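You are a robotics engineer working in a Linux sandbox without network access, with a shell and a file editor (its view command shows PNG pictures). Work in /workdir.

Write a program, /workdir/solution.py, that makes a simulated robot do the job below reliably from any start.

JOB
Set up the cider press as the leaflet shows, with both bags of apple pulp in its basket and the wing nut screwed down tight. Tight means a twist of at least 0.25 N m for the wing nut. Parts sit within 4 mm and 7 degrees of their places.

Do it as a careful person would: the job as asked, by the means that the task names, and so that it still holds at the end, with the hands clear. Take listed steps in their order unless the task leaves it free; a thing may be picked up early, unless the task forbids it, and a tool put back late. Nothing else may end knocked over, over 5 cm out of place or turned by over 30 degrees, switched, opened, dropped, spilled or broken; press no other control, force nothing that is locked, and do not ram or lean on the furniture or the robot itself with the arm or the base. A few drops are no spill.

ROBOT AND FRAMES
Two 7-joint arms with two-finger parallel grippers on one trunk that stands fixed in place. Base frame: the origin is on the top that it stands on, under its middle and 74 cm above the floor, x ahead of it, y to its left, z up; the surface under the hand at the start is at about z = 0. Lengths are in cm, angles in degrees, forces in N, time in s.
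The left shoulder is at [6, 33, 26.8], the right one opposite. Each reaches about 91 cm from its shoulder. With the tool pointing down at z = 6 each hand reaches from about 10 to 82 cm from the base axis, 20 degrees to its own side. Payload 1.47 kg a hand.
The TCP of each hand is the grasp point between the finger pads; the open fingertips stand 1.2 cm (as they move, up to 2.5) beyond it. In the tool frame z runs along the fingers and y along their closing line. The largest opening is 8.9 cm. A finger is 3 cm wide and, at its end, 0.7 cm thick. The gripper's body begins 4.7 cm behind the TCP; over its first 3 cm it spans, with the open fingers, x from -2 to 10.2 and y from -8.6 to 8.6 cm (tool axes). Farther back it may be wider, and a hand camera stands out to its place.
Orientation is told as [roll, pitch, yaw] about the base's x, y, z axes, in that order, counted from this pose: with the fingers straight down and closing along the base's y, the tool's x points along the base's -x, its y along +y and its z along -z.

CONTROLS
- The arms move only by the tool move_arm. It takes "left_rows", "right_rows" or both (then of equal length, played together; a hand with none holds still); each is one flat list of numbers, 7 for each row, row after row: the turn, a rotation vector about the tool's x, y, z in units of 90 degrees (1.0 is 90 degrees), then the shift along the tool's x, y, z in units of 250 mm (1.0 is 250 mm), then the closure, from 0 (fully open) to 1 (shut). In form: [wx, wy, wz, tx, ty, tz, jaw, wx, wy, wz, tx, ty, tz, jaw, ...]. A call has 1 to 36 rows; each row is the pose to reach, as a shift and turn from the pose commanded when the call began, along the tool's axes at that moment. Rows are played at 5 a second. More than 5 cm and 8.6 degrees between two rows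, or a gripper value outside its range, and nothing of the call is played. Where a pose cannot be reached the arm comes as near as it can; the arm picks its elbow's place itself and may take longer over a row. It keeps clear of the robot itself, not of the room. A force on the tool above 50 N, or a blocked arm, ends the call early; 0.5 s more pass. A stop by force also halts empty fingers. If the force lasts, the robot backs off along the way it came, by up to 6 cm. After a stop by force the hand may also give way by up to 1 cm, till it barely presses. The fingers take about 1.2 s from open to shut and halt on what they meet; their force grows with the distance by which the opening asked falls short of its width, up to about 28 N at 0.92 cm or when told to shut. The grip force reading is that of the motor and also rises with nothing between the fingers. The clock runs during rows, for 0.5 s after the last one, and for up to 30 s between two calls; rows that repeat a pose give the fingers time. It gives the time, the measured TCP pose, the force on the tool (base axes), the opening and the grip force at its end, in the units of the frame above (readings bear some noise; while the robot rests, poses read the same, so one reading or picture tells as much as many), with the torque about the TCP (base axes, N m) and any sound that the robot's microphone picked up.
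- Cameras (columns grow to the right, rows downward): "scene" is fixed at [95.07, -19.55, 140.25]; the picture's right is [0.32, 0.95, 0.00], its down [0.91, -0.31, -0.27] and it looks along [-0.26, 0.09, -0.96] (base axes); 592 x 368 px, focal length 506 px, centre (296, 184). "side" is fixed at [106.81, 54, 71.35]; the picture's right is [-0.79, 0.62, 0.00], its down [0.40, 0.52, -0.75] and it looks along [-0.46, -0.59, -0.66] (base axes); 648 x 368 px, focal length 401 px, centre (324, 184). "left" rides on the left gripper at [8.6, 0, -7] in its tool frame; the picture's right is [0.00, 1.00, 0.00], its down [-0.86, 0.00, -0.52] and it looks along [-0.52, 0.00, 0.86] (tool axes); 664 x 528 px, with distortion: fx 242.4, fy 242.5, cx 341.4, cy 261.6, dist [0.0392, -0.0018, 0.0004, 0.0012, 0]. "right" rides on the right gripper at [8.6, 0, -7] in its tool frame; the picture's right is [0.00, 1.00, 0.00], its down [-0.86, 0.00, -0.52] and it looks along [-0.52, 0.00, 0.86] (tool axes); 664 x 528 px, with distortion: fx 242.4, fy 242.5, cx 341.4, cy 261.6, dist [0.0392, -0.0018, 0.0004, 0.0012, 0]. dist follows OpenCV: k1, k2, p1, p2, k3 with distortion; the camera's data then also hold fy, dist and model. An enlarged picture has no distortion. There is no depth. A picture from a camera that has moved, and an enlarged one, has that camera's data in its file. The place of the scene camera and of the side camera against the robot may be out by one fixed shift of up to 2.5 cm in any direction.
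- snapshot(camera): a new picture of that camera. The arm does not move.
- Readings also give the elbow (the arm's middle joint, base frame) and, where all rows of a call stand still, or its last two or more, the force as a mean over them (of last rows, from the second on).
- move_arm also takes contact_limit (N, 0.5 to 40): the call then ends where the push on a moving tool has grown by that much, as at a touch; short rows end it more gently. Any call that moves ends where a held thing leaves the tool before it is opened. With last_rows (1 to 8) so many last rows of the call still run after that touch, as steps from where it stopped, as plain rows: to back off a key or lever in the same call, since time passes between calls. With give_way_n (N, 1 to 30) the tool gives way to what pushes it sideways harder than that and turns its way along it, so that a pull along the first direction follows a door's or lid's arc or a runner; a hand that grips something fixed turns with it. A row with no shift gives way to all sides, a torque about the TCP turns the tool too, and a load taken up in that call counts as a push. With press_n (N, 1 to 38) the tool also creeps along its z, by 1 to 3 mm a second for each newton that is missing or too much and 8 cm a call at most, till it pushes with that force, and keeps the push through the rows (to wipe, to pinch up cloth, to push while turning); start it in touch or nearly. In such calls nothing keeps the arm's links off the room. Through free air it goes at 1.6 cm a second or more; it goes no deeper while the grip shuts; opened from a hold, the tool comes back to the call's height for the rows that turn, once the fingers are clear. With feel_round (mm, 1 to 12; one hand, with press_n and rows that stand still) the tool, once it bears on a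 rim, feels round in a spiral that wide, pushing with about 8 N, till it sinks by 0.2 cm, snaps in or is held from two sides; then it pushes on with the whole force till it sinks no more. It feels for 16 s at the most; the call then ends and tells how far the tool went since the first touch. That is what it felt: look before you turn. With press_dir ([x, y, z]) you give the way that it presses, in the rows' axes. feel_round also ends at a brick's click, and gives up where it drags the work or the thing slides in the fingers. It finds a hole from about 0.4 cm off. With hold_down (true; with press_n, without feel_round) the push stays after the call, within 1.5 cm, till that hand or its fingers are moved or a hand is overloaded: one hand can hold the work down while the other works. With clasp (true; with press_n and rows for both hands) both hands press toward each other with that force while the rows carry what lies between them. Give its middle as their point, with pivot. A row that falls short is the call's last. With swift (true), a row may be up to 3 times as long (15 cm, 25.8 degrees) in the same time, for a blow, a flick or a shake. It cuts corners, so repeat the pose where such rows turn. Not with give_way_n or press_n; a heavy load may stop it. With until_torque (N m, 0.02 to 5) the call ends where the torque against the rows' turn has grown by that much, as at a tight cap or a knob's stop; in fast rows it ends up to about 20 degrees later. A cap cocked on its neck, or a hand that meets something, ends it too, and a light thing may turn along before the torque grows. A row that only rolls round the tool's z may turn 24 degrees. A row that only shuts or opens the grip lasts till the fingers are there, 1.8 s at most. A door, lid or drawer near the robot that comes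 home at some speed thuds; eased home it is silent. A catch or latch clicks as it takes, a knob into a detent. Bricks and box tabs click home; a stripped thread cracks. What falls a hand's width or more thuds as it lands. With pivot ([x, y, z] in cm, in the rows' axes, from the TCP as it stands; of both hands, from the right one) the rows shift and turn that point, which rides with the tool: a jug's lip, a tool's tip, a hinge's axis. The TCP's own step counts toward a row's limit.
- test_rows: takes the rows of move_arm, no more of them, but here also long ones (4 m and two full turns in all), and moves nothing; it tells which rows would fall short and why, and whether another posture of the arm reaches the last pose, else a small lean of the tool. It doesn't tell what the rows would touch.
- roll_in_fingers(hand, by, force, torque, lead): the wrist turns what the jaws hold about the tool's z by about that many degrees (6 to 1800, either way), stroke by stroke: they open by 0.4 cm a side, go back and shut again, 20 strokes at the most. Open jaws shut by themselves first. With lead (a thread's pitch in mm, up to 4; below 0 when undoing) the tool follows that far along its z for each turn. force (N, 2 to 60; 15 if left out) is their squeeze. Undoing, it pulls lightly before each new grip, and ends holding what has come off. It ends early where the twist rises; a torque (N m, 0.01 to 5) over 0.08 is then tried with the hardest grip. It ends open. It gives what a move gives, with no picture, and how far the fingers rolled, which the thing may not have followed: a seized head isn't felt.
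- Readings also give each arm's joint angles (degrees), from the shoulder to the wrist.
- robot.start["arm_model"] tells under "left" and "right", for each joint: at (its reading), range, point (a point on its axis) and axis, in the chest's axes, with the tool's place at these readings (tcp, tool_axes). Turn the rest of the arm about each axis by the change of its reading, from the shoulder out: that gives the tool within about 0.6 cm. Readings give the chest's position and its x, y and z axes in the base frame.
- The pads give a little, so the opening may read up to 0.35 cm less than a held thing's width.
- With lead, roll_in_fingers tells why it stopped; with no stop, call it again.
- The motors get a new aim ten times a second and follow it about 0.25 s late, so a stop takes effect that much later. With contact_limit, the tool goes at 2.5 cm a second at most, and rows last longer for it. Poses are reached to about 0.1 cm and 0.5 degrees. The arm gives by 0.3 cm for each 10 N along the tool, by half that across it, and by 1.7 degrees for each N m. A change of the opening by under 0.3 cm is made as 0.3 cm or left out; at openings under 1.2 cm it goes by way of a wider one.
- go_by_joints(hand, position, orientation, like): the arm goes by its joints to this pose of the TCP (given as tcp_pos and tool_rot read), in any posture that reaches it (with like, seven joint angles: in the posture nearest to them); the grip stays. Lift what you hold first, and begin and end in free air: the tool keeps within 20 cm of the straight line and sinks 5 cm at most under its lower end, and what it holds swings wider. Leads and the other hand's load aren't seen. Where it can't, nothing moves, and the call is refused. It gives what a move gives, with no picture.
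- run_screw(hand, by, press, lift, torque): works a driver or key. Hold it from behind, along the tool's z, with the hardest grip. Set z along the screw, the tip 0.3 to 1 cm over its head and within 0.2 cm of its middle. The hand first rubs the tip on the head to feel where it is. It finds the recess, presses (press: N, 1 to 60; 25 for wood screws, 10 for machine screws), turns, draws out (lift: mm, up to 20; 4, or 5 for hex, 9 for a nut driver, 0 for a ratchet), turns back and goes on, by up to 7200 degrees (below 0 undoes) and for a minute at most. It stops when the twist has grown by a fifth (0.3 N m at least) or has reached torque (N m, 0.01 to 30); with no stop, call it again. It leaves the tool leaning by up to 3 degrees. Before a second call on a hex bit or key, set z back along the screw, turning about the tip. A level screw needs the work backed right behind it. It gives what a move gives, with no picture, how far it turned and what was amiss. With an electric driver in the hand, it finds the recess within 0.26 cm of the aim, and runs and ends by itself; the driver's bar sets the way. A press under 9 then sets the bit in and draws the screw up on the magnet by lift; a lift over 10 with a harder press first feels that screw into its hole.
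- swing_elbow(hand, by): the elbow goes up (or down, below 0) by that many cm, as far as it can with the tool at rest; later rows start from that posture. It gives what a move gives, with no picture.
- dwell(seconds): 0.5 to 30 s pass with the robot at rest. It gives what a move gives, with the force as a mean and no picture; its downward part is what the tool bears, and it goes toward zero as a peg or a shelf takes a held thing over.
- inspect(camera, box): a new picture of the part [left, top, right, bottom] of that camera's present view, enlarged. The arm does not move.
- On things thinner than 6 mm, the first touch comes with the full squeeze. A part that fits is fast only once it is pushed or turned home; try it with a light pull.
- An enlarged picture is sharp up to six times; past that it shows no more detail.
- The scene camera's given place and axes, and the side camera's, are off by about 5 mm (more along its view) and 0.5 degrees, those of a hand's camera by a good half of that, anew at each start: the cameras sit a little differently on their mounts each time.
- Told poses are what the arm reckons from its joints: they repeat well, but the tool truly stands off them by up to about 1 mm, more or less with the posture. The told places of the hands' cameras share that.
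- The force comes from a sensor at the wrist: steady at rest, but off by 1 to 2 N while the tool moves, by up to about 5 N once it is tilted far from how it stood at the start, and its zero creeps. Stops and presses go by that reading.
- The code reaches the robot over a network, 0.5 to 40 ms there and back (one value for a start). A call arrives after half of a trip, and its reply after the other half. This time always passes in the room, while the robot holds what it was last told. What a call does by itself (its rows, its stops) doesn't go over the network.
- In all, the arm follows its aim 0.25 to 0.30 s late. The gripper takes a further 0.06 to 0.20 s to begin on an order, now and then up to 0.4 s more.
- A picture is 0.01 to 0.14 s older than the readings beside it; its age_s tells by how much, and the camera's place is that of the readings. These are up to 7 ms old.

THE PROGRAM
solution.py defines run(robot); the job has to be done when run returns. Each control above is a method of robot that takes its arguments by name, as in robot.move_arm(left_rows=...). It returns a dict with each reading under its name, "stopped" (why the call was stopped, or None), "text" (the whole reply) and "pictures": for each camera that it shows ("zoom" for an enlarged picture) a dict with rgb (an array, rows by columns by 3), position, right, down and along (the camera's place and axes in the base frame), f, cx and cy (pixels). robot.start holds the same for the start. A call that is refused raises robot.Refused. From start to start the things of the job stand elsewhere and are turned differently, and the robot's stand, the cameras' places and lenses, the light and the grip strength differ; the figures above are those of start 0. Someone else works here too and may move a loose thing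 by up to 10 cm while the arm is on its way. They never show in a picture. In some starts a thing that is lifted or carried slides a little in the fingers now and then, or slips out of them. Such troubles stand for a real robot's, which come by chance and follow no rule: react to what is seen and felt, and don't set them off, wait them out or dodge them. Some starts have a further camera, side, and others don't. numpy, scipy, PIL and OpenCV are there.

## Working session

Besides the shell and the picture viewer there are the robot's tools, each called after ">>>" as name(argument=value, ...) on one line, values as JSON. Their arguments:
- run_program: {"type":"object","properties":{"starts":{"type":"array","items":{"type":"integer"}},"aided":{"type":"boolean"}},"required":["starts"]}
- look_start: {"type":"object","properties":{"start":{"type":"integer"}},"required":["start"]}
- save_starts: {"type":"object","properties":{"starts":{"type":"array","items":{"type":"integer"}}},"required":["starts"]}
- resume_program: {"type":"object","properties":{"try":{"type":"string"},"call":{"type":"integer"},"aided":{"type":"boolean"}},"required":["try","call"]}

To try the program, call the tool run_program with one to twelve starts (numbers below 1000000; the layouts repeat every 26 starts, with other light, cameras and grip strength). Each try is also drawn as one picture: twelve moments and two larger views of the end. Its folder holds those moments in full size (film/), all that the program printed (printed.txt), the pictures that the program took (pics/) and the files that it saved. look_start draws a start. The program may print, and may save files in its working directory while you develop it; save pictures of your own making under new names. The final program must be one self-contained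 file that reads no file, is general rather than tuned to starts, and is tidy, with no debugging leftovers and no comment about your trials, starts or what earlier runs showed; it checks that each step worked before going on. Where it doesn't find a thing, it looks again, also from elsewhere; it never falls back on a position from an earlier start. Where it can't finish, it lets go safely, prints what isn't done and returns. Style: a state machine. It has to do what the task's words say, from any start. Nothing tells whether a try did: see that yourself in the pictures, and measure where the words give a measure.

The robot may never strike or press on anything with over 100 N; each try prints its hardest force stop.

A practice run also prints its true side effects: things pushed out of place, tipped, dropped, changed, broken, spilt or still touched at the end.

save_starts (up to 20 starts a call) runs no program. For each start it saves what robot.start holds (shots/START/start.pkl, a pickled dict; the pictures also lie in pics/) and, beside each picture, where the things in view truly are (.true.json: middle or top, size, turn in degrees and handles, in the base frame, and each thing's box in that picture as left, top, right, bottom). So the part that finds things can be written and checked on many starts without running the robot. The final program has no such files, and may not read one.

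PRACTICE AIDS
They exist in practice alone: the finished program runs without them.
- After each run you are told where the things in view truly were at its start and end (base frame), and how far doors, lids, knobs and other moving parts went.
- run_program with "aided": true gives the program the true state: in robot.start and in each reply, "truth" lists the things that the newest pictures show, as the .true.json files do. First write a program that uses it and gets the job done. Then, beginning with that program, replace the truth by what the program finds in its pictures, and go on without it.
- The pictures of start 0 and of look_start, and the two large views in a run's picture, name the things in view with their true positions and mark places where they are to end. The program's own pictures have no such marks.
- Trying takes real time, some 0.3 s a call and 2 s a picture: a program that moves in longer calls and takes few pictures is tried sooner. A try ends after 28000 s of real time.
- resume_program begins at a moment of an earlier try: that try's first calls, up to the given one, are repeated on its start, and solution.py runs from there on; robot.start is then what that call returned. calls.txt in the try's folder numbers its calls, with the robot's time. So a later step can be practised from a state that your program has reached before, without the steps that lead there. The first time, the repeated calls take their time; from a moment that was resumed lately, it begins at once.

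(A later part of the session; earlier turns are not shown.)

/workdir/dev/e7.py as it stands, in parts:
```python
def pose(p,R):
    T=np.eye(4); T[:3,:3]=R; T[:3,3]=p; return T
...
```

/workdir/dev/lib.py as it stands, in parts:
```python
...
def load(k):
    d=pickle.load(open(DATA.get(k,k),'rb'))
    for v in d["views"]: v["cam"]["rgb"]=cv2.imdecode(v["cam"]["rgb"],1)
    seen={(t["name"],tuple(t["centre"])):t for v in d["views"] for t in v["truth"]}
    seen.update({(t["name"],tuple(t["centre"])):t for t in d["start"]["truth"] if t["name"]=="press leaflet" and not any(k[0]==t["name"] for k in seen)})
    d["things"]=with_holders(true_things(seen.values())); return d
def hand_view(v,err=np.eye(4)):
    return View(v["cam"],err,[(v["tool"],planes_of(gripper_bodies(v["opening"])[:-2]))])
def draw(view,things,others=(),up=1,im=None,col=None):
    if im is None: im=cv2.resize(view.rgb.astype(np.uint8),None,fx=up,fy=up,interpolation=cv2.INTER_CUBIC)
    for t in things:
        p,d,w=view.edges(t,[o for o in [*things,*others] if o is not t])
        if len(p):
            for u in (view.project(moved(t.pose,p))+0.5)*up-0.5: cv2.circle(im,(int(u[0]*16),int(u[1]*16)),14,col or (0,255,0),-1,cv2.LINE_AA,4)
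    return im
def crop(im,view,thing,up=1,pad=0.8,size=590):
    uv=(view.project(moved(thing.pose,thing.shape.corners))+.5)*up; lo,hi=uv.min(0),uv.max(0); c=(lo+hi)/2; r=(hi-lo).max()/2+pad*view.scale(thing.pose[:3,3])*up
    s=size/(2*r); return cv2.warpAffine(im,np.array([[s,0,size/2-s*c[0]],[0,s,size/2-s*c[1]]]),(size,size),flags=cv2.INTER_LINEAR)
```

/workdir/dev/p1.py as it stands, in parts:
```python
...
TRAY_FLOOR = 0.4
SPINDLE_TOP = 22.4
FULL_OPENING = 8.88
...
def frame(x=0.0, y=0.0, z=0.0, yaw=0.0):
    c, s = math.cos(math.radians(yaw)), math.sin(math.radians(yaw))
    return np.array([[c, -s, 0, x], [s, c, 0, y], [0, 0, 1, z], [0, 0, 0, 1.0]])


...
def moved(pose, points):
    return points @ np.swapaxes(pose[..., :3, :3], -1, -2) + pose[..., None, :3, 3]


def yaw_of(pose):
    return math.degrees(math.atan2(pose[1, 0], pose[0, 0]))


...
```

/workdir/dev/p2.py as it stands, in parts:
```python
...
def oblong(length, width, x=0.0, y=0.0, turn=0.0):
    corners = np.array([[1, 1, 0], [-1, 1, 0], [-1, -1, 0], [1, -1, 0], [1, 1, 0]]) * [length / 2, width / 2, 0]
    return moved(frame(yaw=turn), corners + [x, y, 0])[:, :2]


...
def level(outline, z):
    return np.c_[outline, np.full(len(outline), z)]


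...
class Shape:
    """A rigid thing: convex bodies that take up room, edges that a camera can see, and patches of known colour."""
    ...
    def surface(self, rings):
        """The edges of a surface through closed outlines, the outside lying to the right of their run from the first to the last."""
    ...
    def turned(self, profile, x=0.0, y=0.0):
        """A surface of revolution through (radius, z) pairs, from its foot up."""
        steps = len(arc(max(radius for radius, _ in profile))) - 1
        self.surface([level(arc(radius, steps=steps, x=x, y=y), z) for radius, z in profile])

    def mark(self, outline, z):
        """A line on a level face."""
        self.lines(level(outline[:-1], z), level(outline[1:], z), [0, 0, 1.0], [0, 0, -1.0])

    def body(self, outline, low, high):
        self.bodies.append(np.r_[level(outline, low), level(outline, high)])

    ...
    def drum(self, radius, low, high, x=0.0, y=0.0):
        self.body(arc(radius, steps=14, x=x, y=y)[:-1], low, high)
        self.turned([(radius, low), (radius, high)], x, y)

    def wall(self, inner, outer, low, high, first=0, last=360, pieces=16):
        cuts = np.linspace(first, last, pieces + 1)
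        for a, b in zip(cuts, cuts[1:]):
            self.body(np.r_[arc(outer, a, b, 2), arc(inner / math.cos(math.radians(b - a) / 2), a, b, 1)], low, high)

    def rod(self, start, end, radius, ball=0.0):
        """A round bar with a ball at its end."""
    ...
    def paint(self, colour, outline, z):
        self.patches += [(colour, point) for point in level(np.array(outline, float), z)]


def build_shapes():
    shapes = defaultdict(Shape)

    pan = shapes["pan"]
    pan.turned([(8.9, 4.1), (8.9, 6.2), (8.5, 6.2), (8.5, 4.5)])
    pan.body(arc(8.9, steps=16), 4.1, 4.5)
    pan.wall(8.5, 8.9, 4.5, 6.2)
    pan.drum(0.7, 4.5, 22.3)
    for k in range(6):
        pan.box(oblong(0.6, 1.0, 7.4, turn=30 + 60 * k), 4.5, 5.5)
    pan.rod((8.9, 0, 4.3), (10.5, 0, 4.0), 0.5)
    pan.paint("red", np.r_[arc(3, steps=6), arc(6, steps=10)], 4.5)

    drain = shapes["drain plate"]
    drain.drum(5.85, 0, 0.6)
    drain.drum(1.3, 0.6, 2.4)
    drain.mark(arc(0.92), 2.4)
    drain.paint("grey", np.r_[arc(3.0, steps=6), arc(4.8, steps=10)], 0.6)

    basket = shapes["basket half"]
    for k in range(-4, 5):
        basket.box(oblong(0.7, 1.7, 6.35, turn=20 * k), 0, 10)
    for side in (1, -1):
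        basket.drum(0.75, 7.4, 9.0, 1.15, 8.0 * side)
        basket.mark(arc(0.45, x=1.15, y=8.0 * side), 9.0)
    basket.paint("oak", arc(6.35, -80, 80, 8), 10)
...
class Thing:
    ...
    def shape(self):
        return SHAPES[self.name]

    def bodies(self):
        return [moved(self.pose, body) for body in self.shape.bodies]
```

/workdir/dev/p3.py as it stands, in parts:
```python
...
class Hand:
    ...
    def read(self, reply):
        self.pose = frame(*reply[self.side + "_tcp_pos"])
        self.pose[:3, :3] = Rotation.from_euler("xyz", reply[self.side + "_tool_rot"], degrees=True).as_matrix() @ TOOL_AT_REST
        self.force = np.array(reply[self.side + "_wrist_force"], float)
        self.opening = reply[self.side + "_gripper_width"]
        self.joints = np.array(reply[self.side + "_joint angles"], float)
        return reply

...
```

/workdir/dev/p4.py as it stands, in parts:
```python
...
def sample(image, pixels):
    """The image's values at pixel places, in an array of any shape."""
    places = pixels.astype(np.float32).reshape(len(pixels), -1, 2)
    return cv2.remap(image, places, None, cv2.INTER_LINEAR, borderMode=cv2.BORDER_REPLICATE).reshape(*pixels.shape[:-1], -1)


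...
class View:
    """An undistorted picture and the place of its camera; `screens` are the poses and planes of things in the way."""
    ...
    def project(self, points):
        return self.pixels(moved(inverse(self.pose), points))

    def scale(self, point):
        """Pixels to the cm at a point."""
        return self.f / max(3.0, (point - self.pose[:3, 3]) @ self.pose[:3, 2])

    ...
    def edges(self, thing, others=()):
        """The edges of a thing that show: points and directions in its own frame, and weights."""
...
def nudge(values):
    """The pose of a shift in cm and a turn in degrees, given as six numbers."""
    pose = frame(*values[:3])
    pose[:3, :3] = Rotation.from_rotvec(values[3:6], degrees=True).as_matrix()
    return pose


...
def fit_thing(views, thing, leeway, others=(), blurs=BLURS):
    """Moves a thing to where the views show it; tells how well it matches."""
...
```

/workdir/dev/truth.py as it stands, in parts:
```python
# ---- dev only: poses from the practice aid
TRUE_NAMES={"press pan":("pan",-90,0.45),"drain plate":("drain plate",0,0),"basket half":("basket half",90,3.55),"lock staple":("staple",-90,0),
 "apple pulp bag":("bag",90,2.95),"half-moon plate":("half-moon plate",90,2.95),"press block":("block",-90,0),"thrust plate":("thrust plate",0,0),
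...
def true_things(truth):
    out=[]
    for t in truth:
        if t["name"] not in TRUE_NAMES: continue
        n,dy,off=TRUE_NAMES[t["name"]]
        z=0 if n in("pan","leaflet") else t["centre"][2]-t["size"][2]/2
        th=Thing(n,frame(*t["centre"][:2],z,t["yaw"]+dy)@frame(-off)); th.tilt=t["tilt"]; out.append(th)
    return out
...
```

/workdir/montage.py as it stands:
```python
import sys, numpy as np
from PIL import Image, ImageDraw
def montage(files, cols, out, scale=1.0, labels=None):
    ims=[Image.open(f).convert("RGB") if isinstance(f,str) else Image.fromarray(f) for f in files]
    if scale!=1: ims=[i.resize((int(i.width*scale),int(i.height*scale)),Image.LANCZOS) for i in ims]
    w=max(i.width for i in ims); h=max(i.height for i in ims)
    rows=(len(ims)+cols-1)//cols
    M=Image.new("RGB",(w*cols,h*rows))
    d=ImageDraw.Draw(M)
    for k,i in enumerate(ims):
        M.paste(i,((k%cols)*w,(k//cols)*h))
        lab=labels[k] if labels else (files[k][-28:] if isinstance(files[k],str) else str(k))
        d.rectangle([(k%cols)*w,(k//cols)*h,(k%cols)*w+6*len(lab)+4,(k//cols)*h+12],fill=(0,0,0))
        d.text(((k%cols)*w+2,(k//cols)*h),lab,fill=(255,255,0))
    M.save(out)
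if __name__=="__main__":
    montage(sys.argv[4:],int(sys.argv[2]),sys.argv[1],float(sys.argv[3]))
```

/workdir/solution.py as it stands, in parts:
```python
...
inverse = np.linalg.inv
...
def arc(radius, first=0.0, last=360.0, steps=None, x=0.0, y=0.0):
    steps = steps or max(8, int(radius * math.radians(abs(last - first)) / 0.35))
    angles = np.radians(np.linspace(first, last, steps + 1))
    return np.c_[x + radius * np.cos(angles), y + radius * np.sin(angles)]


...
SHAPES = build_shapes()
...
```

View /workdir/v/a.png

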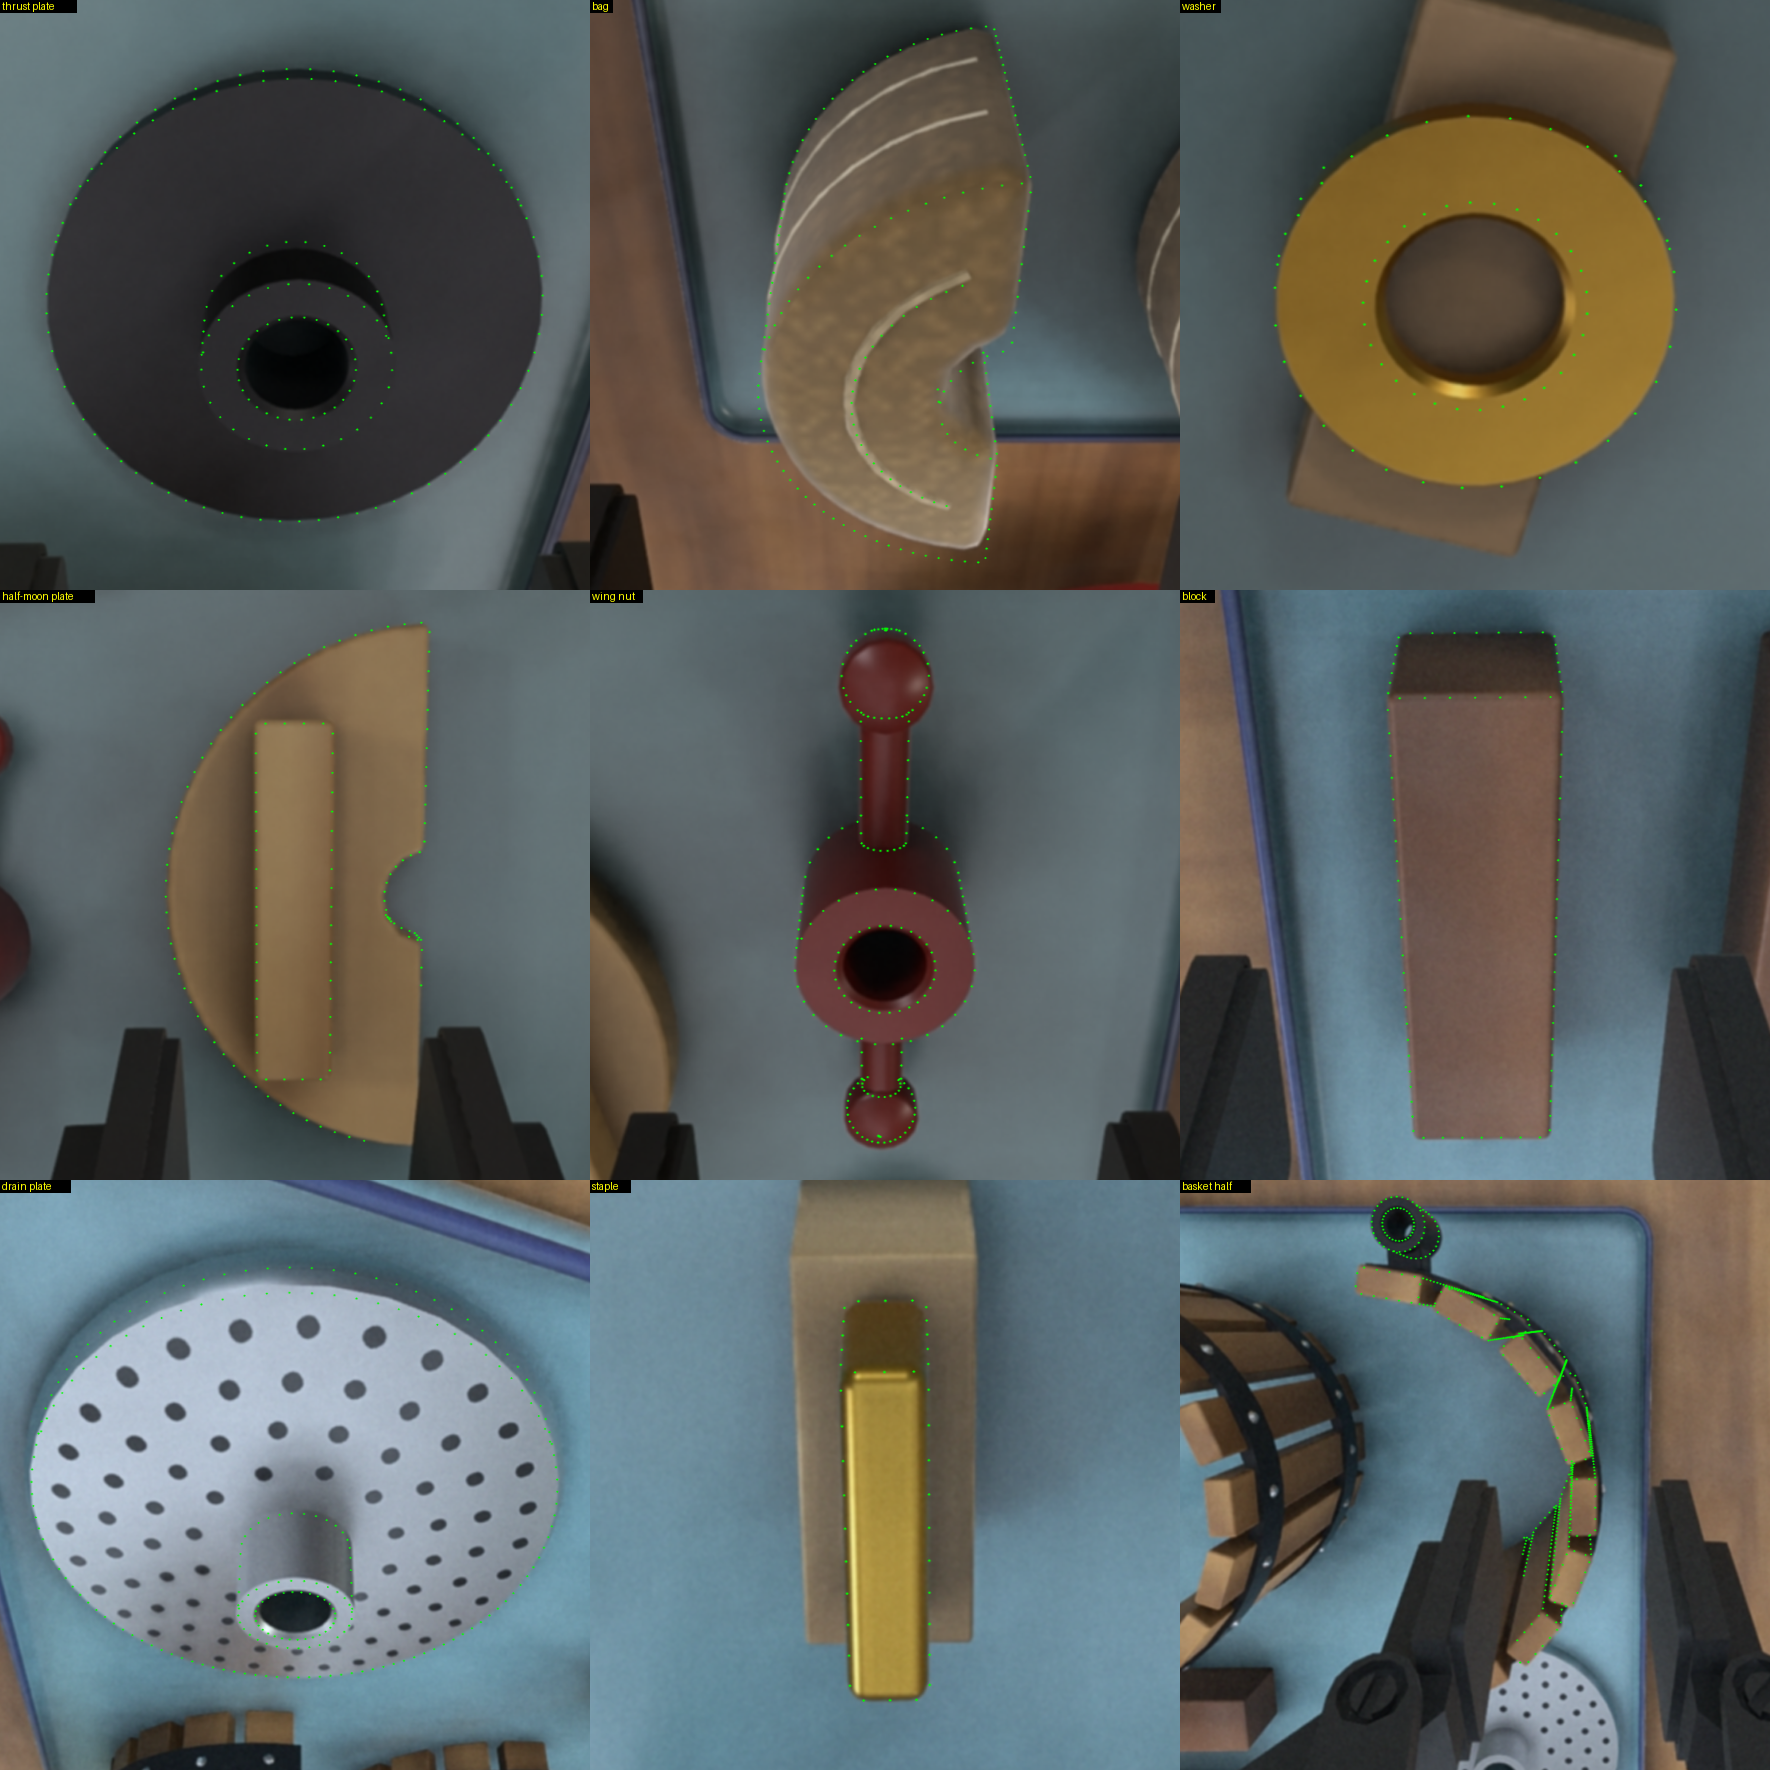

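```bash
cd /workdir && cat > dev/t2.py <<'E'
exec(open('/workdir/dev/lib.py').read())
d=load(int(sys.argv[1])); out=[]
t=[t for t in d["things"] if t.name=="pan"][0]; p0=t.pose
for v in [v for v in d["views"] if v["tag"]=="pan" and v["side"]=="right"][1:5]:
    V=hand_view(v); t.pose=p0; s=fit_thing([V],t,(1,1,.3,.5,.5,5)); e=inverse(p0)@t.pose
    print("%.2f"%s,e[:3,3],"%.1f"%yaw_of(e),"scale %.1f"%V.scale(t.pose[:3,3]))
    out.append(crop(draw(V,[t],(),2),V,t,2,size=880))
montage(out,2,'v/a.png',1)
E
python3 dev/t2.py 26
```

```text
0.53 [-0.05 -0.26 -0.22] -0.3 scale 18.7
0.65 [-0.2   0.08 -0.75] 0.3 scale 19.8
0.51 [-0.   -0.1  -0.01] 0.9 scale 19.1
0.62 [-0.09 -0.35 -0.78] 0.4 scale 19.5
```

View /workdir/v/a.png

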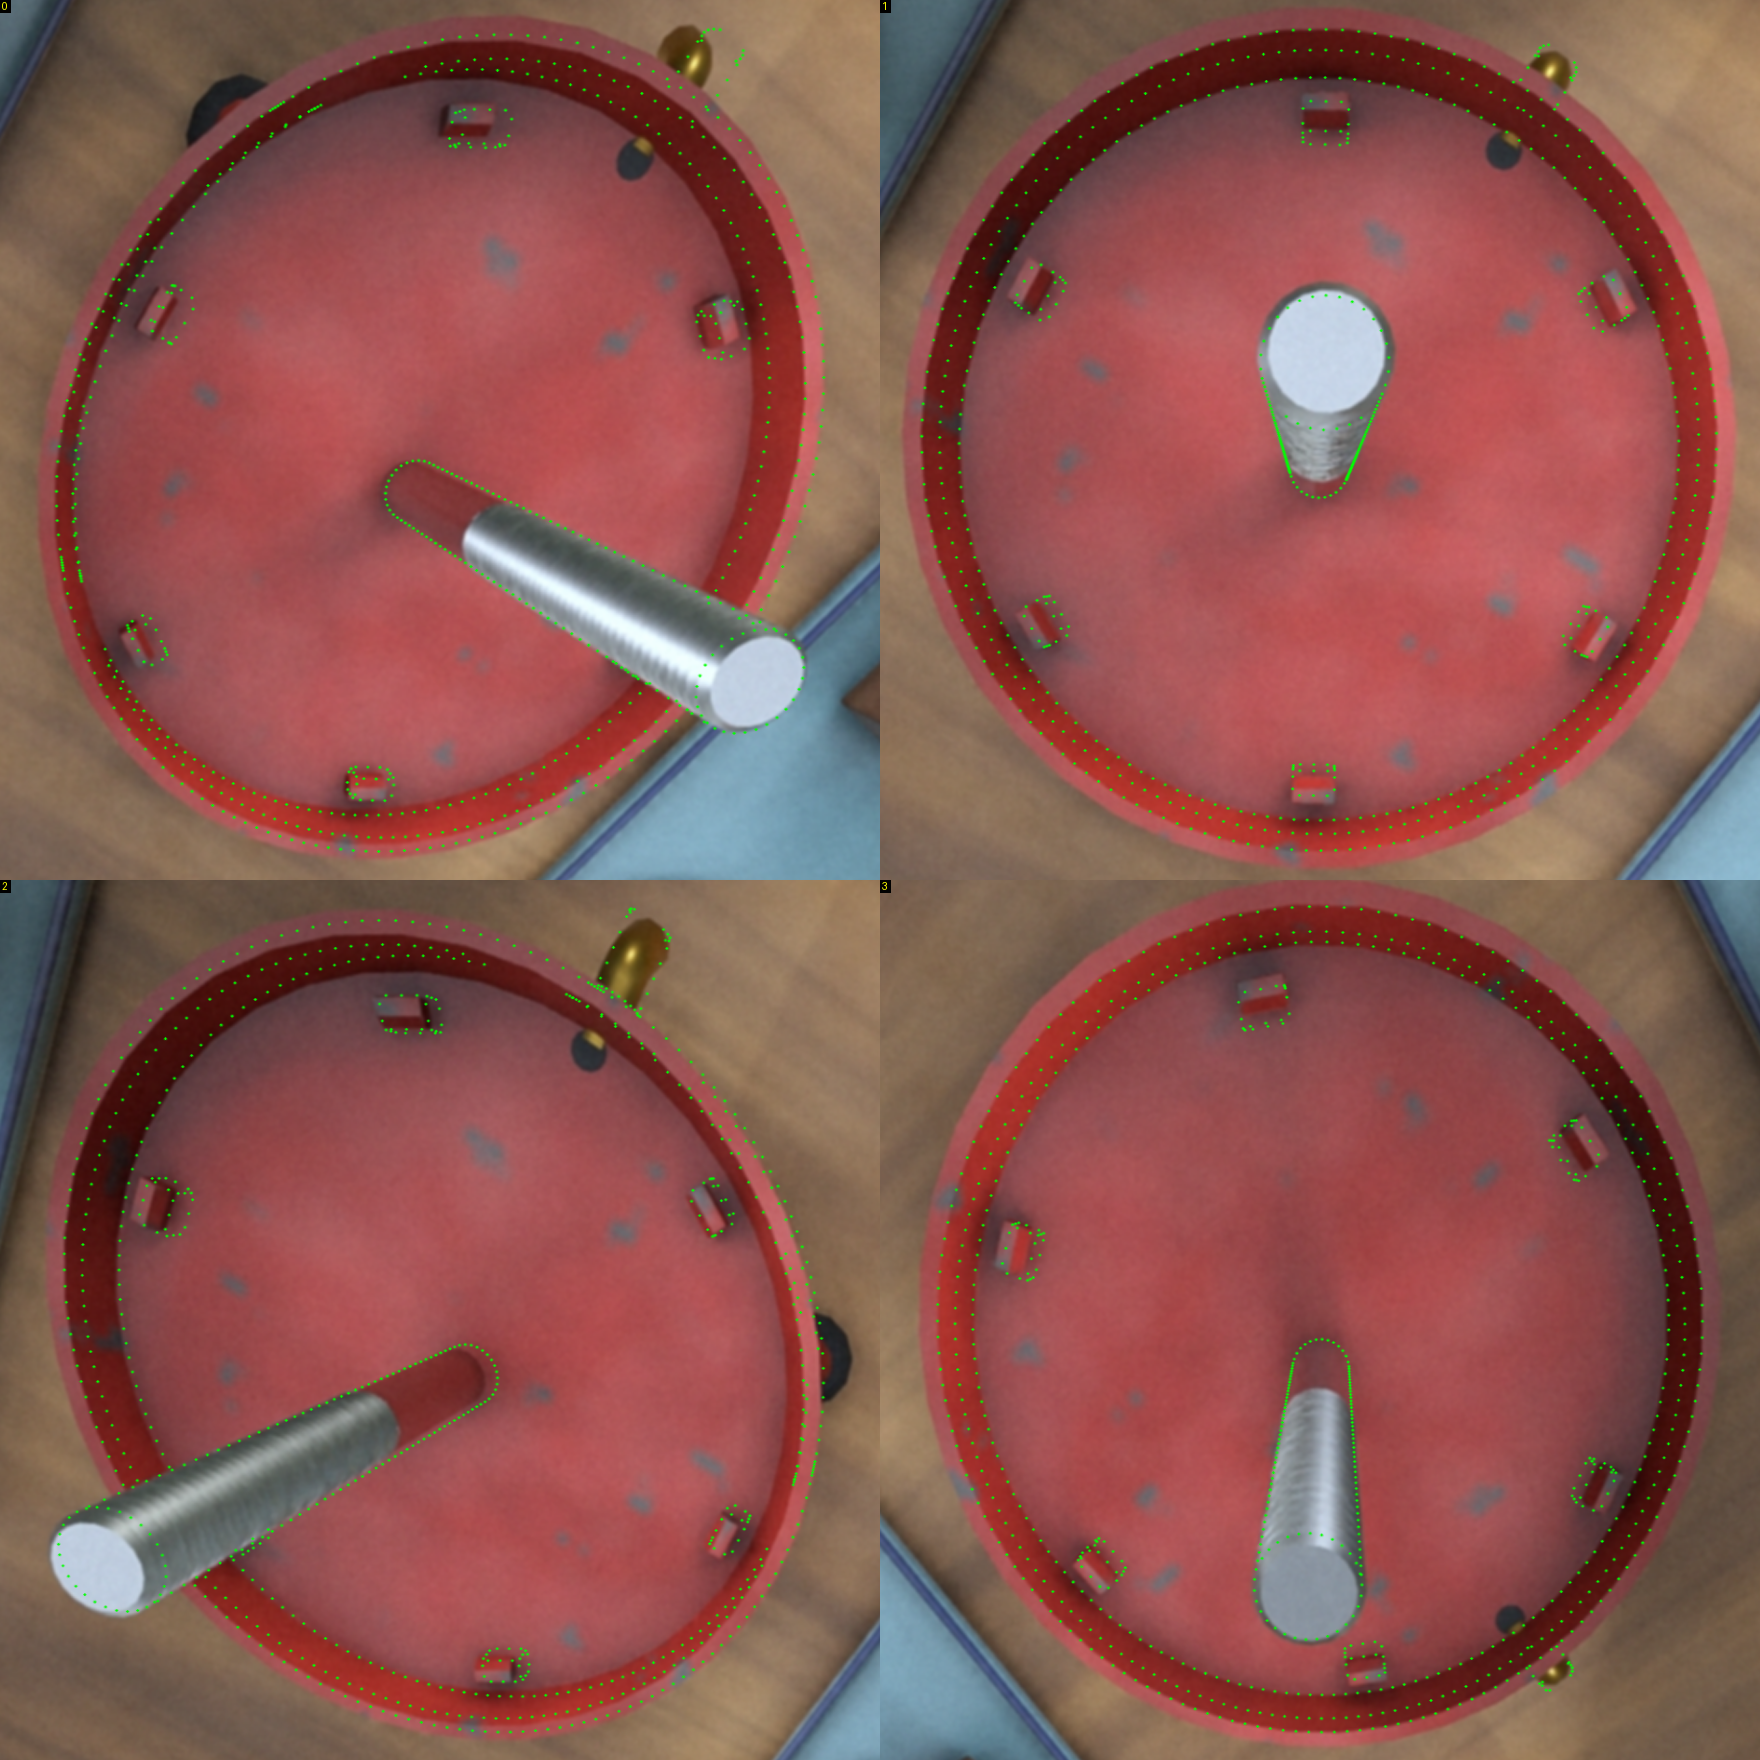

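```bash
cd /workdir && cat > dev/t3.py <<'E'
exec(open('/workdir/dev/lib.py').read())
def circ(name,r):
    s=Shape(); s.mark(arc(r),0); s.body(arc(.01,steps=3),-50,-49); SHAPES[name]=s
G=dict(ro=9.25,zt=6.5,ri=8.8,rf=8.8,zf=4.5,rt=.6,ztop=22.4,rs=.7,lr=7.55,lw=.35,lh=.8)
for k in (26,27,29,32,33,34,35,37):
    d=load(k)
    if k==26: print({t["name"]:t["size"] for v in d["views"] for t in v["truth"]})
    pan=[t for t in d["things"] if t.name=="pan"][0]; p0=pan.pose
    vs=[v for v in d["views"] if v["tag"]=="pan"]; V=[hand_view(v) for v in vs]
    circ("ro",G["ro"]);circ("ri",G["ri"]);circ("rf",G["rf"]);circ("rt",G["rt"])
    s=Shape(); s.drum(G["rs"],10,22.2); s.edges=s.edges[np.abs(s.edges[:,1,2])>.9]; s.bodies=[s.bodies[0]*[.9,.9,1]]; SHAPES["sp"]=s
    s=Shape(); s.wall(G["ri"]+.05,G["ro"]-.05,4.5,G["zt"]-.1); SHAPES["occ"]=s
    T={n:Thing(n,p0) for n in ("ro","ri","rf","rt","sp","occ")}
    def sc(a): return np.diag([a,a,1,1.])
    def arrange(x):
        P=p0@nudge([x[12],x[13],0,0,0,x[14]])
        T["ro"].pose=P@frame(z=G["zt"]+x[15])@sc(1+x[16]/G["ro"]); T["ri"].pose=P@frame(z=G["zt"]+x[15])@sc(1+x[17]/G["ri"])
        T["rf"].pose=P@frame(z=G["zf"]+x[18])@sc(1+x[19]/G["rf"]); T["rt"].pose=P@frame(z=G["ztop"]+x[20])@sc(1+x[21]/G["rt"]); T["sp"].pose=P@sc(1+x[22]/G["rs"]); T["occ"].pose=P
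        for v,w in zip(vs,V): w.pose=w.told@nudge(x[:6] if v["side"]=="left" else x[6:12])
        return [(w,T[n]) for w in V for n in ("ro","ri","rf","rt","sp")]
    x,s=fit(arrange,[.3,.3,.3,.3,.3,.3]*2+[.3,.3,0]+[.3,.3,.3,.001,.3,.2,.1,.1],(.6,.5,.4,.3,.25,.2,.15,.1,.1,.08,.06,.06),[T["occ"]])
    print(k,"%.2f"%s,x[:6],x[6:12],x[12:14],"|",x[15:]+[G[n] for n in("zt","ro","ri","zf","rf","ztop","rt","rs")])
E
python3 dev/t3.py
```

```text
{'press pan': [18.2, 20.6, 22.6], 'drain plate': [11.7, 11.7, 2.4], 'basket half': [17.5, 6.8, 10.0], 'lock staple': [0.8, 3.6, 4.2], 'apple pulp bag': [11.2, 5.3, 7.0], 'half-moon plate': [11.5, 5.6, 2.8], 'press block': [2.6, 9.2, 2.6], 'thrust plate': [8.0, 8.0, 2.0], 'brass washer': [3.4, 3.4, 0.4], 'wing nut': [10.8, 3.2, 3.2], 'pulp tray': [33.0, 32.0, 1.2], 'press leaflet': [42.0, 19.3, 26.5], 'basket tray': [33.0, 32.0, 3.0]}
26 0.54 [-0.36 -0.55 -0.13 -0.52  0.02  0.15] [ 0.18  0.08  0.35  0.39  0.11 -0.05] [-0.02 -0.1 ] | [ 5.93  8.68  8.68  4.5   8.92 22.34  0.6   0.69]
27 0.79 [-0.17 -0.04  0.18  0.07  0.04  0.13] [ 0.35  0.03 -0.16  0.1  -0.01 -0.17] [-0.04  0.03] | [ 5.91  8.69  8.69  4.5   9.1  22.35  0.6   0.7 ]
29 0.71 [-0.32  0.16 -0.07 -0.14 -0.27  0.08] [-0.04  0.03  0.34  0.13 -0.16  0.04] [-0.09  0.1 ] | [ 5.86  9.1   8.69  4.5   9.06 22.31  0.62  0.7 ]
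32 0.57 [-0.18 -0.56 -0.23 -0.1   0.03 -0.01] [-0.05 -0.21  0.06 -0.16 -0.34  0.09] [-0.01 -0.04] | [ 5.74  8.68  8.68  4.5   8.97 22.22  0.6   0.7 ]
33 0.77 [-0.02  0.04  0.01 -0.06 -0.   -0.14] [ 0.06 -0.    0.23 -0.16 -0.16  0.28] [-0.1  -0.03] | [ 6.01  8.67  8.67  4.5   9.06 22.41  0.6   0.7 ]
34 0.72 [ 0.17 -0.06 -0.08  0.1  -0.08 -0.03] [-0.15  0.07  0.32  0.21  0.18 -0.21] [-0.04  0.06] | [ 5.86  8.68  8.68  4.5   9.1  22.31  0.61  0.7 ]
35 0.89 [-0.1   0.07 -0.51  0.02 -0.08 -0.24] [-0.02 -0.11 -0.28 -0.11  0.   -0.06] [-0.09 -0.08] | [ 5.88  8.67  8.67  4.5   9.06 22.34  0.6   0.71]
37 0.44 [ 0.15 -0.39 -0.26 -0.73 -0.22 -0.  ] [ 0.22 -0.38 -0.38 -0.65 -0.14 -0.2 ] [-0.09 -0.04] | [ 6.27  8.78  8.78  4.5   8.55 22.36  0.62  0.69]
```

```bash
cd /workdir && sed -i 's/ro=9.25,zt=6.5,ri=8.8,rf=8.8/ro=9.1,zt=6.0,ri=8.7,rf=8.7/; s/\[.3,.3,.3,.001,.3,.2,.1,.1\]/[.05,.02,.02,.001,.02,.2,.1,.1]/; /if k==26/d' dev/t3.py && python3 dev/t3.py
```

```text
26 0.35 [-0.54 -0.01 -1.11 -0.6   0.34  0.18] [ 0.24  0.23 -0.38 -0.11 -0.32  0.13] [-0.11 -0.02] | [ 6.04  9.07  8.72  4.5   8.63 22.68  0.64  0.69]
27 0.37 [-0.28  0.   -0.43 -0.58  0.33  0.11] [ 0.39  0.14 -0.73 -0.42 -0.2  -0.13] [-0.07  0.02] | [ 6.02  9.07  8.7   4.5   8.62 22.65  0.63  0.7 ]
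29 0.43 [-0.4   0.25 -0.29  0.06  0.14  0.15] [ 0.01  0.12  0.31  0.09 -0.07  0.03] [-0.1  -0.05] | [ 5.93  9.11  8.7   4.5   8.69 22.4   0.63  0.7 ]
32 0.32 [-0.16 -0.41 -1.06 -0.68  0.05 -0.1 ] [-0.21  0.04 -0.64 -0.57  0.01  0.17] [-0.07 -0.03] | [ 6.04  9.06  8.72  4.5   8.65 22.72  0.62  0.7 ]
33 0.47 [-0.06  0.18 -0.84 -0.34  0.09 -0.02] [ 0.07  0.05 -0.65 -0.55 -0.21  0.28] [-0.1  -0.02] | [ 6.04  8.95  8.86  4.5   8.52 22.54  0.65  0.74]
34 0.40 [-0.1   0.3  -0.79  0.12  0.35 -0.05] [-0.17  0.28 -0.67 -0.12  0.19 -0.11] [-0.08  0.01] | [ 6.03  8.97  8.84  4.5   8.55 22.54  0.62  0.71]
35 0.38 [-0.17  0.12 -0.79 -0.17  0.06 -0.09] [-0.03 -0.07 -0.96 -0.79  0.04 -0.06] [-0.11 -0.09] | [ 6.02  9.09  8.69  4.5   8.62 22.52  0.63  0.7 ]
37 0.36 [ 0.11 -0.09 -0.82 -0.49 -0.13 -0.06] [ 0.2  -0.11 -0.97 -0.48 -0.11 -0.03] [-0.08 -0.03] | [ 6.02  9.07  8.69  4.5   8.61 22.59  0.62  0.68]
```

```bash
cd /workdir && cat > dev/t4.py <<'E'
exec(open('/workdir/dev/lib.py').read())
def section(views,poses,rs,zs,angles=np.arange(0,360,6)):
    acc=np.zeros((len(zs),len(rs)))
    for V,P in zip(views,poses):
        g=np.sqrt(cv2.Sobel(V.tones,-1,1,0)**2+cv2.Sobel(V.tones,-1,0,1)**2).sum(2)[...,None]/8; g=g/(g+.05)
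        R,Z,A=np.meshgrid(rs,zs,np.radians(angles)); pts=np.stack([R*np.cos(A),R*np.sin(A),Z],-1)
        acc+=sample(g,V.project(moved(P,pts.reshape(-1,3)).reshape(len(zs),-1,3))).reshape(len(zs),len(rs),-1).mean(2)
    return acc/len(views)
def show(acc,rs,zs,s):
    a=(acc-acc.min())/(acc.max()-acc.min()); im=cv2.applyColorMap((a*255).astype(np.uint8),cv2.COLORMAP_TURBO)[::-1,:,::-1]; im=cv2.resize(im,None,fx=s,fy=s,interpolation=cv2.INTER_CUBIC)
    for r in np.arange(math.ceil(rs[0]*2)/2,rs[-1],.5): x=int(((r-rs[0])/(rs[1]-rs[0])+.5)*s); cv2.line(im,(x,0),(x,9999),(255,255,255),1); cv2.putText(im,"%.1f"%r,(x+2,im.shape[0]-4),0,.5,(255,255,255))
    for z in np.arange(math.ceil(zs[0]*2)/2,zs[-1],.5): y=im.shape[0]-int(((z-zs[0])/(zs[1]-zs[0])+.5)*s); cv2.line(im,(0,y),(9999,y),(255,255,255),1); cv2.putText(im,"%.1f"%z,(2,y-2),0,.5,(255,255,255))
    return im
if __name__=="__main__":
  CAL={27:([-0.17,-0.04,0.18,0.07,0.04,0.13],[0.35,0.03,-0.16,0.1,-0.01,-0.17],[-0.04,0.03]),35:([-0.1,0.07,-0.51,0.02,-0.08,-0.24],[-0.02,-0.11,-0.28,-0.11,0,-0.06],[-0.09,-0.08]),33:([-0.02,0.04,0.01,-0.06,0,-0.14],[0.06,0,0.23,-0.16,-0.16,0.28],[-0.1,-0.03])}
  out=[]
  for k,(a,b,c) in CAL.items():
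    d=load(k); pan=[t for t in d["things"] if t.name=="pan"][0]
    V=[hand_view(v,nudge(a if v["side"]=="left" else b)) for v in d["views"] if v["tag"]=="pan"]
    rs=np.arange(7,10.5,.025); zs=np.arange(3,8,.025)
    out.append(show(section(V,[pan.pose@frame(*c)]*len(V),rs,zs),rs,zs,4))
  montage(out,3,'v/a.png',1)
E
python3 dev/t4.py
```

```text
(no output)
```

View /workdir/v/a.png

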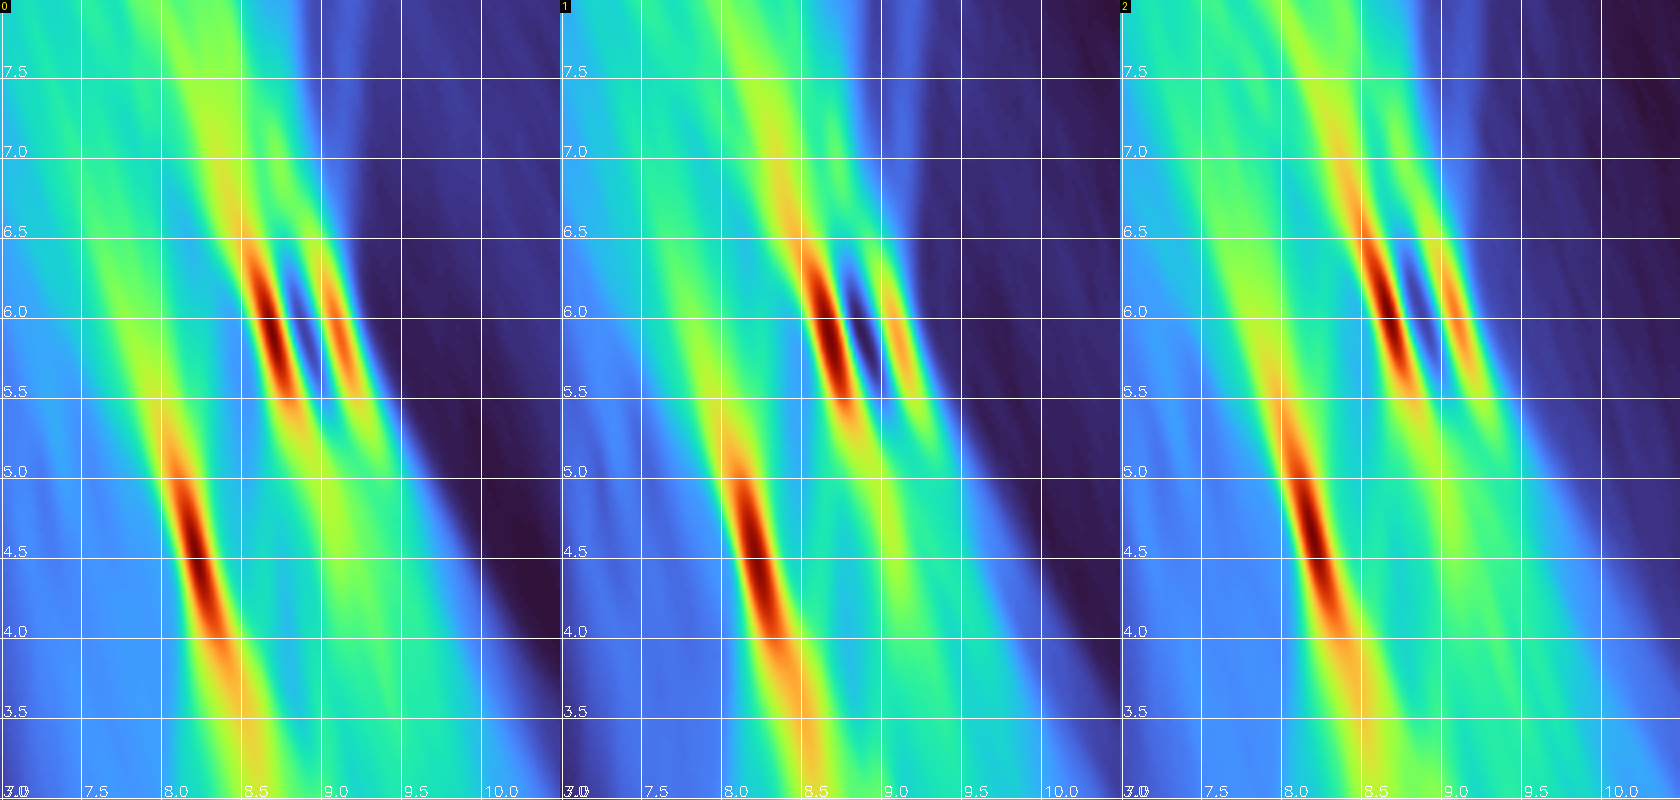

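```bash
cd /workdir && sed -i 's/ro=9.1,zt=6.0,ri=8.7,rf=8.7/ro=9.1,zt=5.9,ri=8.68,rf=8.23/; s/ztop=22.4/ztop=22.3/' dev/t3.py && cat >> dev/t3.py <<'E'
    RES[k]=(x,T["occ"].pose)
pickle.dump(RES,open('dev/cal.pkl','wb'))
E
sed -i 's/^G=dict/RES={}\nG=dict/; s/for k in (26,27,29,32,33,34,35,37)/for k in sorted(DATA)/; s/\[.05,.02,.02,.001,.02,.2,.1,.1\]/[.02,.01,.01,.001,.01,.05,.02,.02]/' dev/t3.py; python3 dev/t3.py
cat > dev/t5.py <<'E'
exec(open('/workdir/dev/t4.py').read().split('if __name__')[0])
RES=pickle.load(open('dev/cal.pkl','rb'))
def plane(views,poses,o,ex,ey,us,vs,edge=True):
    acc=0;n=0
    U,W=np.meshgrid(us,vs); pts=np.array(o)+U[...,None]*np.array(ex)+W[...,None]*np.array(ey)
    for V,P in zip(views,poses):
        if not hasattr(V,'g'): g=np.sqrt(cv2.Sobel(V.tones,-1,1,0)**2+cv2.Sobel(V.tones,-1,0,1)**2).sum(2)[...,None]/8; V.g=g/(g+.05)
        acc=acc+sample(V.g if edge else V.rgb,V.project(moved(P,pts.reshape(-1,3))).reshape(len(vs),-1,2))
    return acc/len(views)
if __name__=="__main__":
  V=[];P=[]
  for k in (27,33,35):
    d=load(k); x,p=RES[k]
    for v in d["views"]:
        if v["tag"]=="pan": V.append(hand_view(v,nudge(x[:6] if v["side"]=="left" else x[6:12]))); P.append(p)
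  out=[]
  us=np.arange(6,9,.02); vs=np.arange(-1.5,1.5,.02)
  V6=V*6;P6=[p@frame(yaw=30+60*j) for j in range(6) for p in P]
  for z in (4.5,5.1,5.4): out.append(show(plane(V6,P6,(0,0,z),(1,0,0),(0,1,0),us,vs)[...,0],us,vs,3))
  out.append(show(plane(V,P,(0,0,4.5),(1,0,0),(0,1,0),us,vs)[...,0],us,vs,3))
  montage(out,4,'v/a.png',1)
  L=pickle.load(open("dev/views10.pkl",'rb')); print([(i,l[0],l[1]) for i,l in enumerate(L) if 'pan' in str(l[:2])])
E
python3 dev/t5.py
```

```text
26 0.71 [-0.44 -0.16 -0.6  -0.19  0.08  0.08] [ 0.2   0.06  0.35  0.37 -0.01 -0.07] [-0.06 -0.02] | [ 5.89  9.1   8.68  4.5   8.21 22.3   0.6   0.7 ]
27 0.78 [-0.18 -0.04  0.19  0.07  0.04  0.13] [ 0.35  0.03 -0.15  0.1  -0.02 -0.18] [-0.04  0.03] | [ 5.91  9.1   8.69  4.5   8.22 22.31  0.6   0.7 ]
28 0.78 [ 0.33  0.18 -0.1  -0.11  0.   -0.09] [ 0.23 -0.16  0.35 -0.02  0.09 -0.08] [0.09 0.01] | [ 5.89  9.09  8.67  4.5   8.2  22.31  0.6   0.7 ]
29 0.71 [-0.33  0.18 -0.09 -0.15 -0.26  0.1 ] [-0.02  0.03  0.31  0.11 -0.21  0.09] [-0.1   0.11] | [ 5.9   9.1   8.69  4.5   8.21 22.3   0.61  0.7 ]
30 0.88 [ 0.1   0.02 -0.25 -0.01  0.16 -0.22] [-0.04 -0.28  0.12  0.19  0.04  0.01] [-0.03  0.1 ] | [ 5.9   9.1   8.68  4.5   8.22 22.31  0.6   0.7 ]
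32 0.77 [-0.04 -0.44 -0.55 -0.04 -0.27  0.01] [-0.03 -0.19 -0.1  -0.24 -0.41  0.09] [-0.04  0.  ] | [ 5.89  9.1   8.68  4.5   8.21 22.3   0.6   0.7 ]
33 0.77 [-0.02  0.03  0.06 -0.03  0.   -0.13] [ 0.05 -0.03  0.29 -0.15 -0.15  0.29] [-0.09 -0.03] | [ 5.92  9.1   8.68  4.5   8.22 22.31  0.6   0.7 ]
34 0.70 [ 0.16 -0.05 -0.11  0.09 -0.05 -0.02] [-0.15  0.09  0.31  0.21  0.2  -0.22] [-0.04  0.05] | [ 5.89  9.11  8.68  4.5   8.23 22.31  0.6   0.7 ]
35 0.86 [-0.11  0.09 -0.52  0.04 -0.07 -0.23] [-0.02 -0.11 -0.3  -0.12  0.01 -0.06] [-0.08 -0.08] | [ 5.89  9.1   8.68  4.5   8.22 22.31  0.6   0.7 ]
37 0.73 [ 0.17 -0.11 -0.2   0.15 -0.29 -0.11] [ 0.22 -0.12 -0.38  0.2  -0.16 -0.04] [-0.06 -0.04] | [ 5.9   9.1   8.68  4.5   8.22 22.31  0.6   0.69]
[(28, 'press pan', 0), (30, 'press pan', 0), (31, 'press pan', 0)]
```

View /workdir/v/a.png

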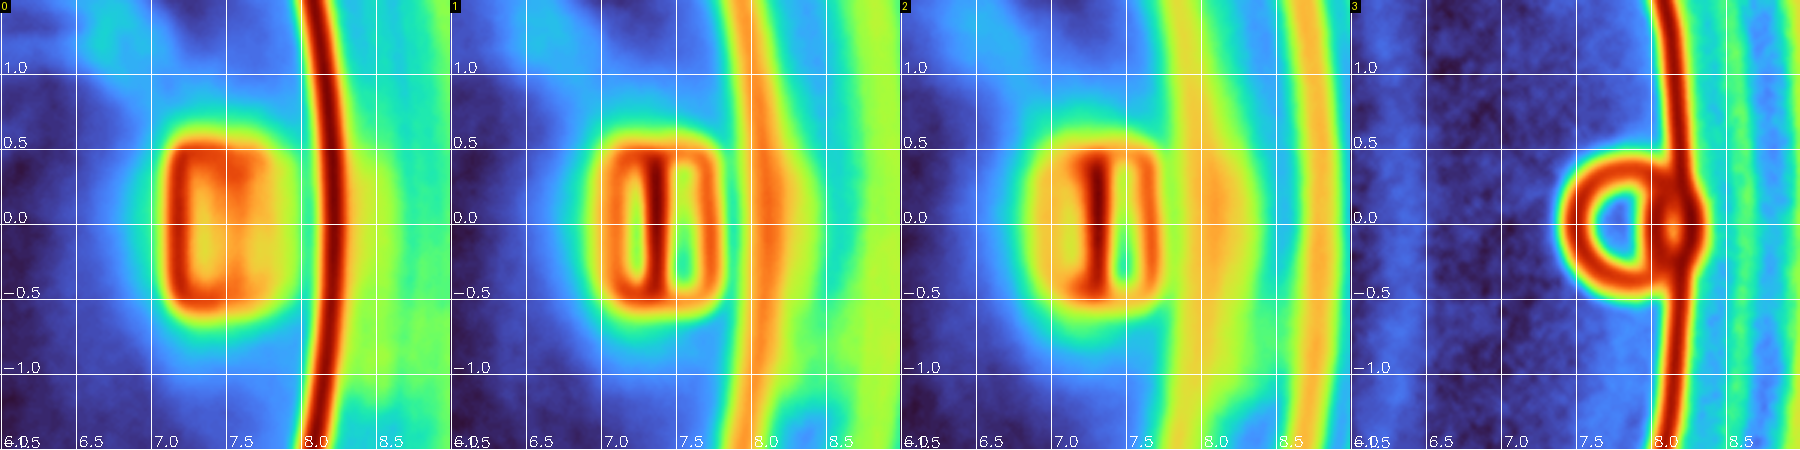

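```bash
cd /workdir && python3 - <<'E'
s=open('dev/p2.py').read()
a=s.index('    pan = shapes["pan"]'); b=s.index('    drain = shapes')
s=s[:a]+'''    pan = shapes["pan"]
    pan.turned([(8.6, 4.0), (9.1, 5.9), (8.68, 5.9), (8.22, 4.5)])
    pan.body(arc(8.6, steps=16), 4.0, 4.5)
    pan.wall(8.6, 9.0, 4.5, 5.9)
    pan.turned([(0.7, 4.5), (0.7, 22.1), (0.6, SPINDLE_TOP)])
    pan.body(arc(0.7, steps=12), 4.5, 22.2)
    for k in range(6):
        pan.surface([level(oblong(length, 1.0, 7.72 - length / 2, turn=30 + 60 * k), z) for length, z in ((0.54, 4.5), (0.36, 5.2))])
    pan.mark(arc(0.38, 60, 300, 8, x=7.88), 4.5)
    pan.rod((8.8, 0, 4.3), (10.4, 0, 4.2), 0.45)
    pan.paint("red", np.r_[arc(3, steps=6), arc(6, steps=10)], 4.5)
    pan.paint("black", [(7.7, 0)], 4.5)
    pan.paint("brass", [(10, 0)], 4.6)

'''+s[b:]
open('dev/p2.py','w').write(s)
E
sed -i 's/SPINDLE_TOP = 22.4/SPINDLE_TOP = 22.3/' dev/p1.py; sed -i 's/("pan",-90,0.45)/("pan",-90,0.51)/' dev/truth.py
cat > dev/t6.py <<'E'
exec(open('/workdir/dev/lib.py').read())
L=pickle.load(open("dev/views10.pkl",'rb')); out=[]
for i in (28,30,31):
    V=View(L[i][2]); t=[t for t in true_things(L[i][3]) if t.name=="pan"][0]
    print(fit_thing([V],t,(1,1,.3,.5,.5,5))); out.append(crop(draw(V,[t],(),2),V,t,2,pad=2))
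d=load(27); t=[t for t in d["things"] if t.name=="pan"][0]; p0=t.pose
for v in [v for v in d["views"] if v["tag"]=="pan" and v["side"]=="right"][1:4]:
    V=hand_view(v); t.pose=p0; s=fit_thing([V],t,(1,1,.3,.5,.5,5)); e=inverse(p0)@t.pose
    print("%.2f"%s,e[:3,3],"%.1f"%yaw_of(e),"scale %.1f"%V.scale(t.pose[:3,3]))
    out.append(crop(draw(V,[t],(),2),V,t,2))
montage(out,3,'v/a.png',1)
E
python3 dev/t6.py
```

```text
Traceback (most recent call last):
  File "/workdir/dev/t6.py", line 4, in <module>
    V=View(L[i][2]); t=[t for t in true_things(L[i][3]) if t.name=="pan"][0]
                                   ~~~~~~~~~~~^^^^^^^^^
  File "truth", line 10, in true_things
    out.append(crop(draw(V,[t],(),2),V,t,2))
           ^^^^^^^^^
TypeError: string indices must be integers, not 'str'
```

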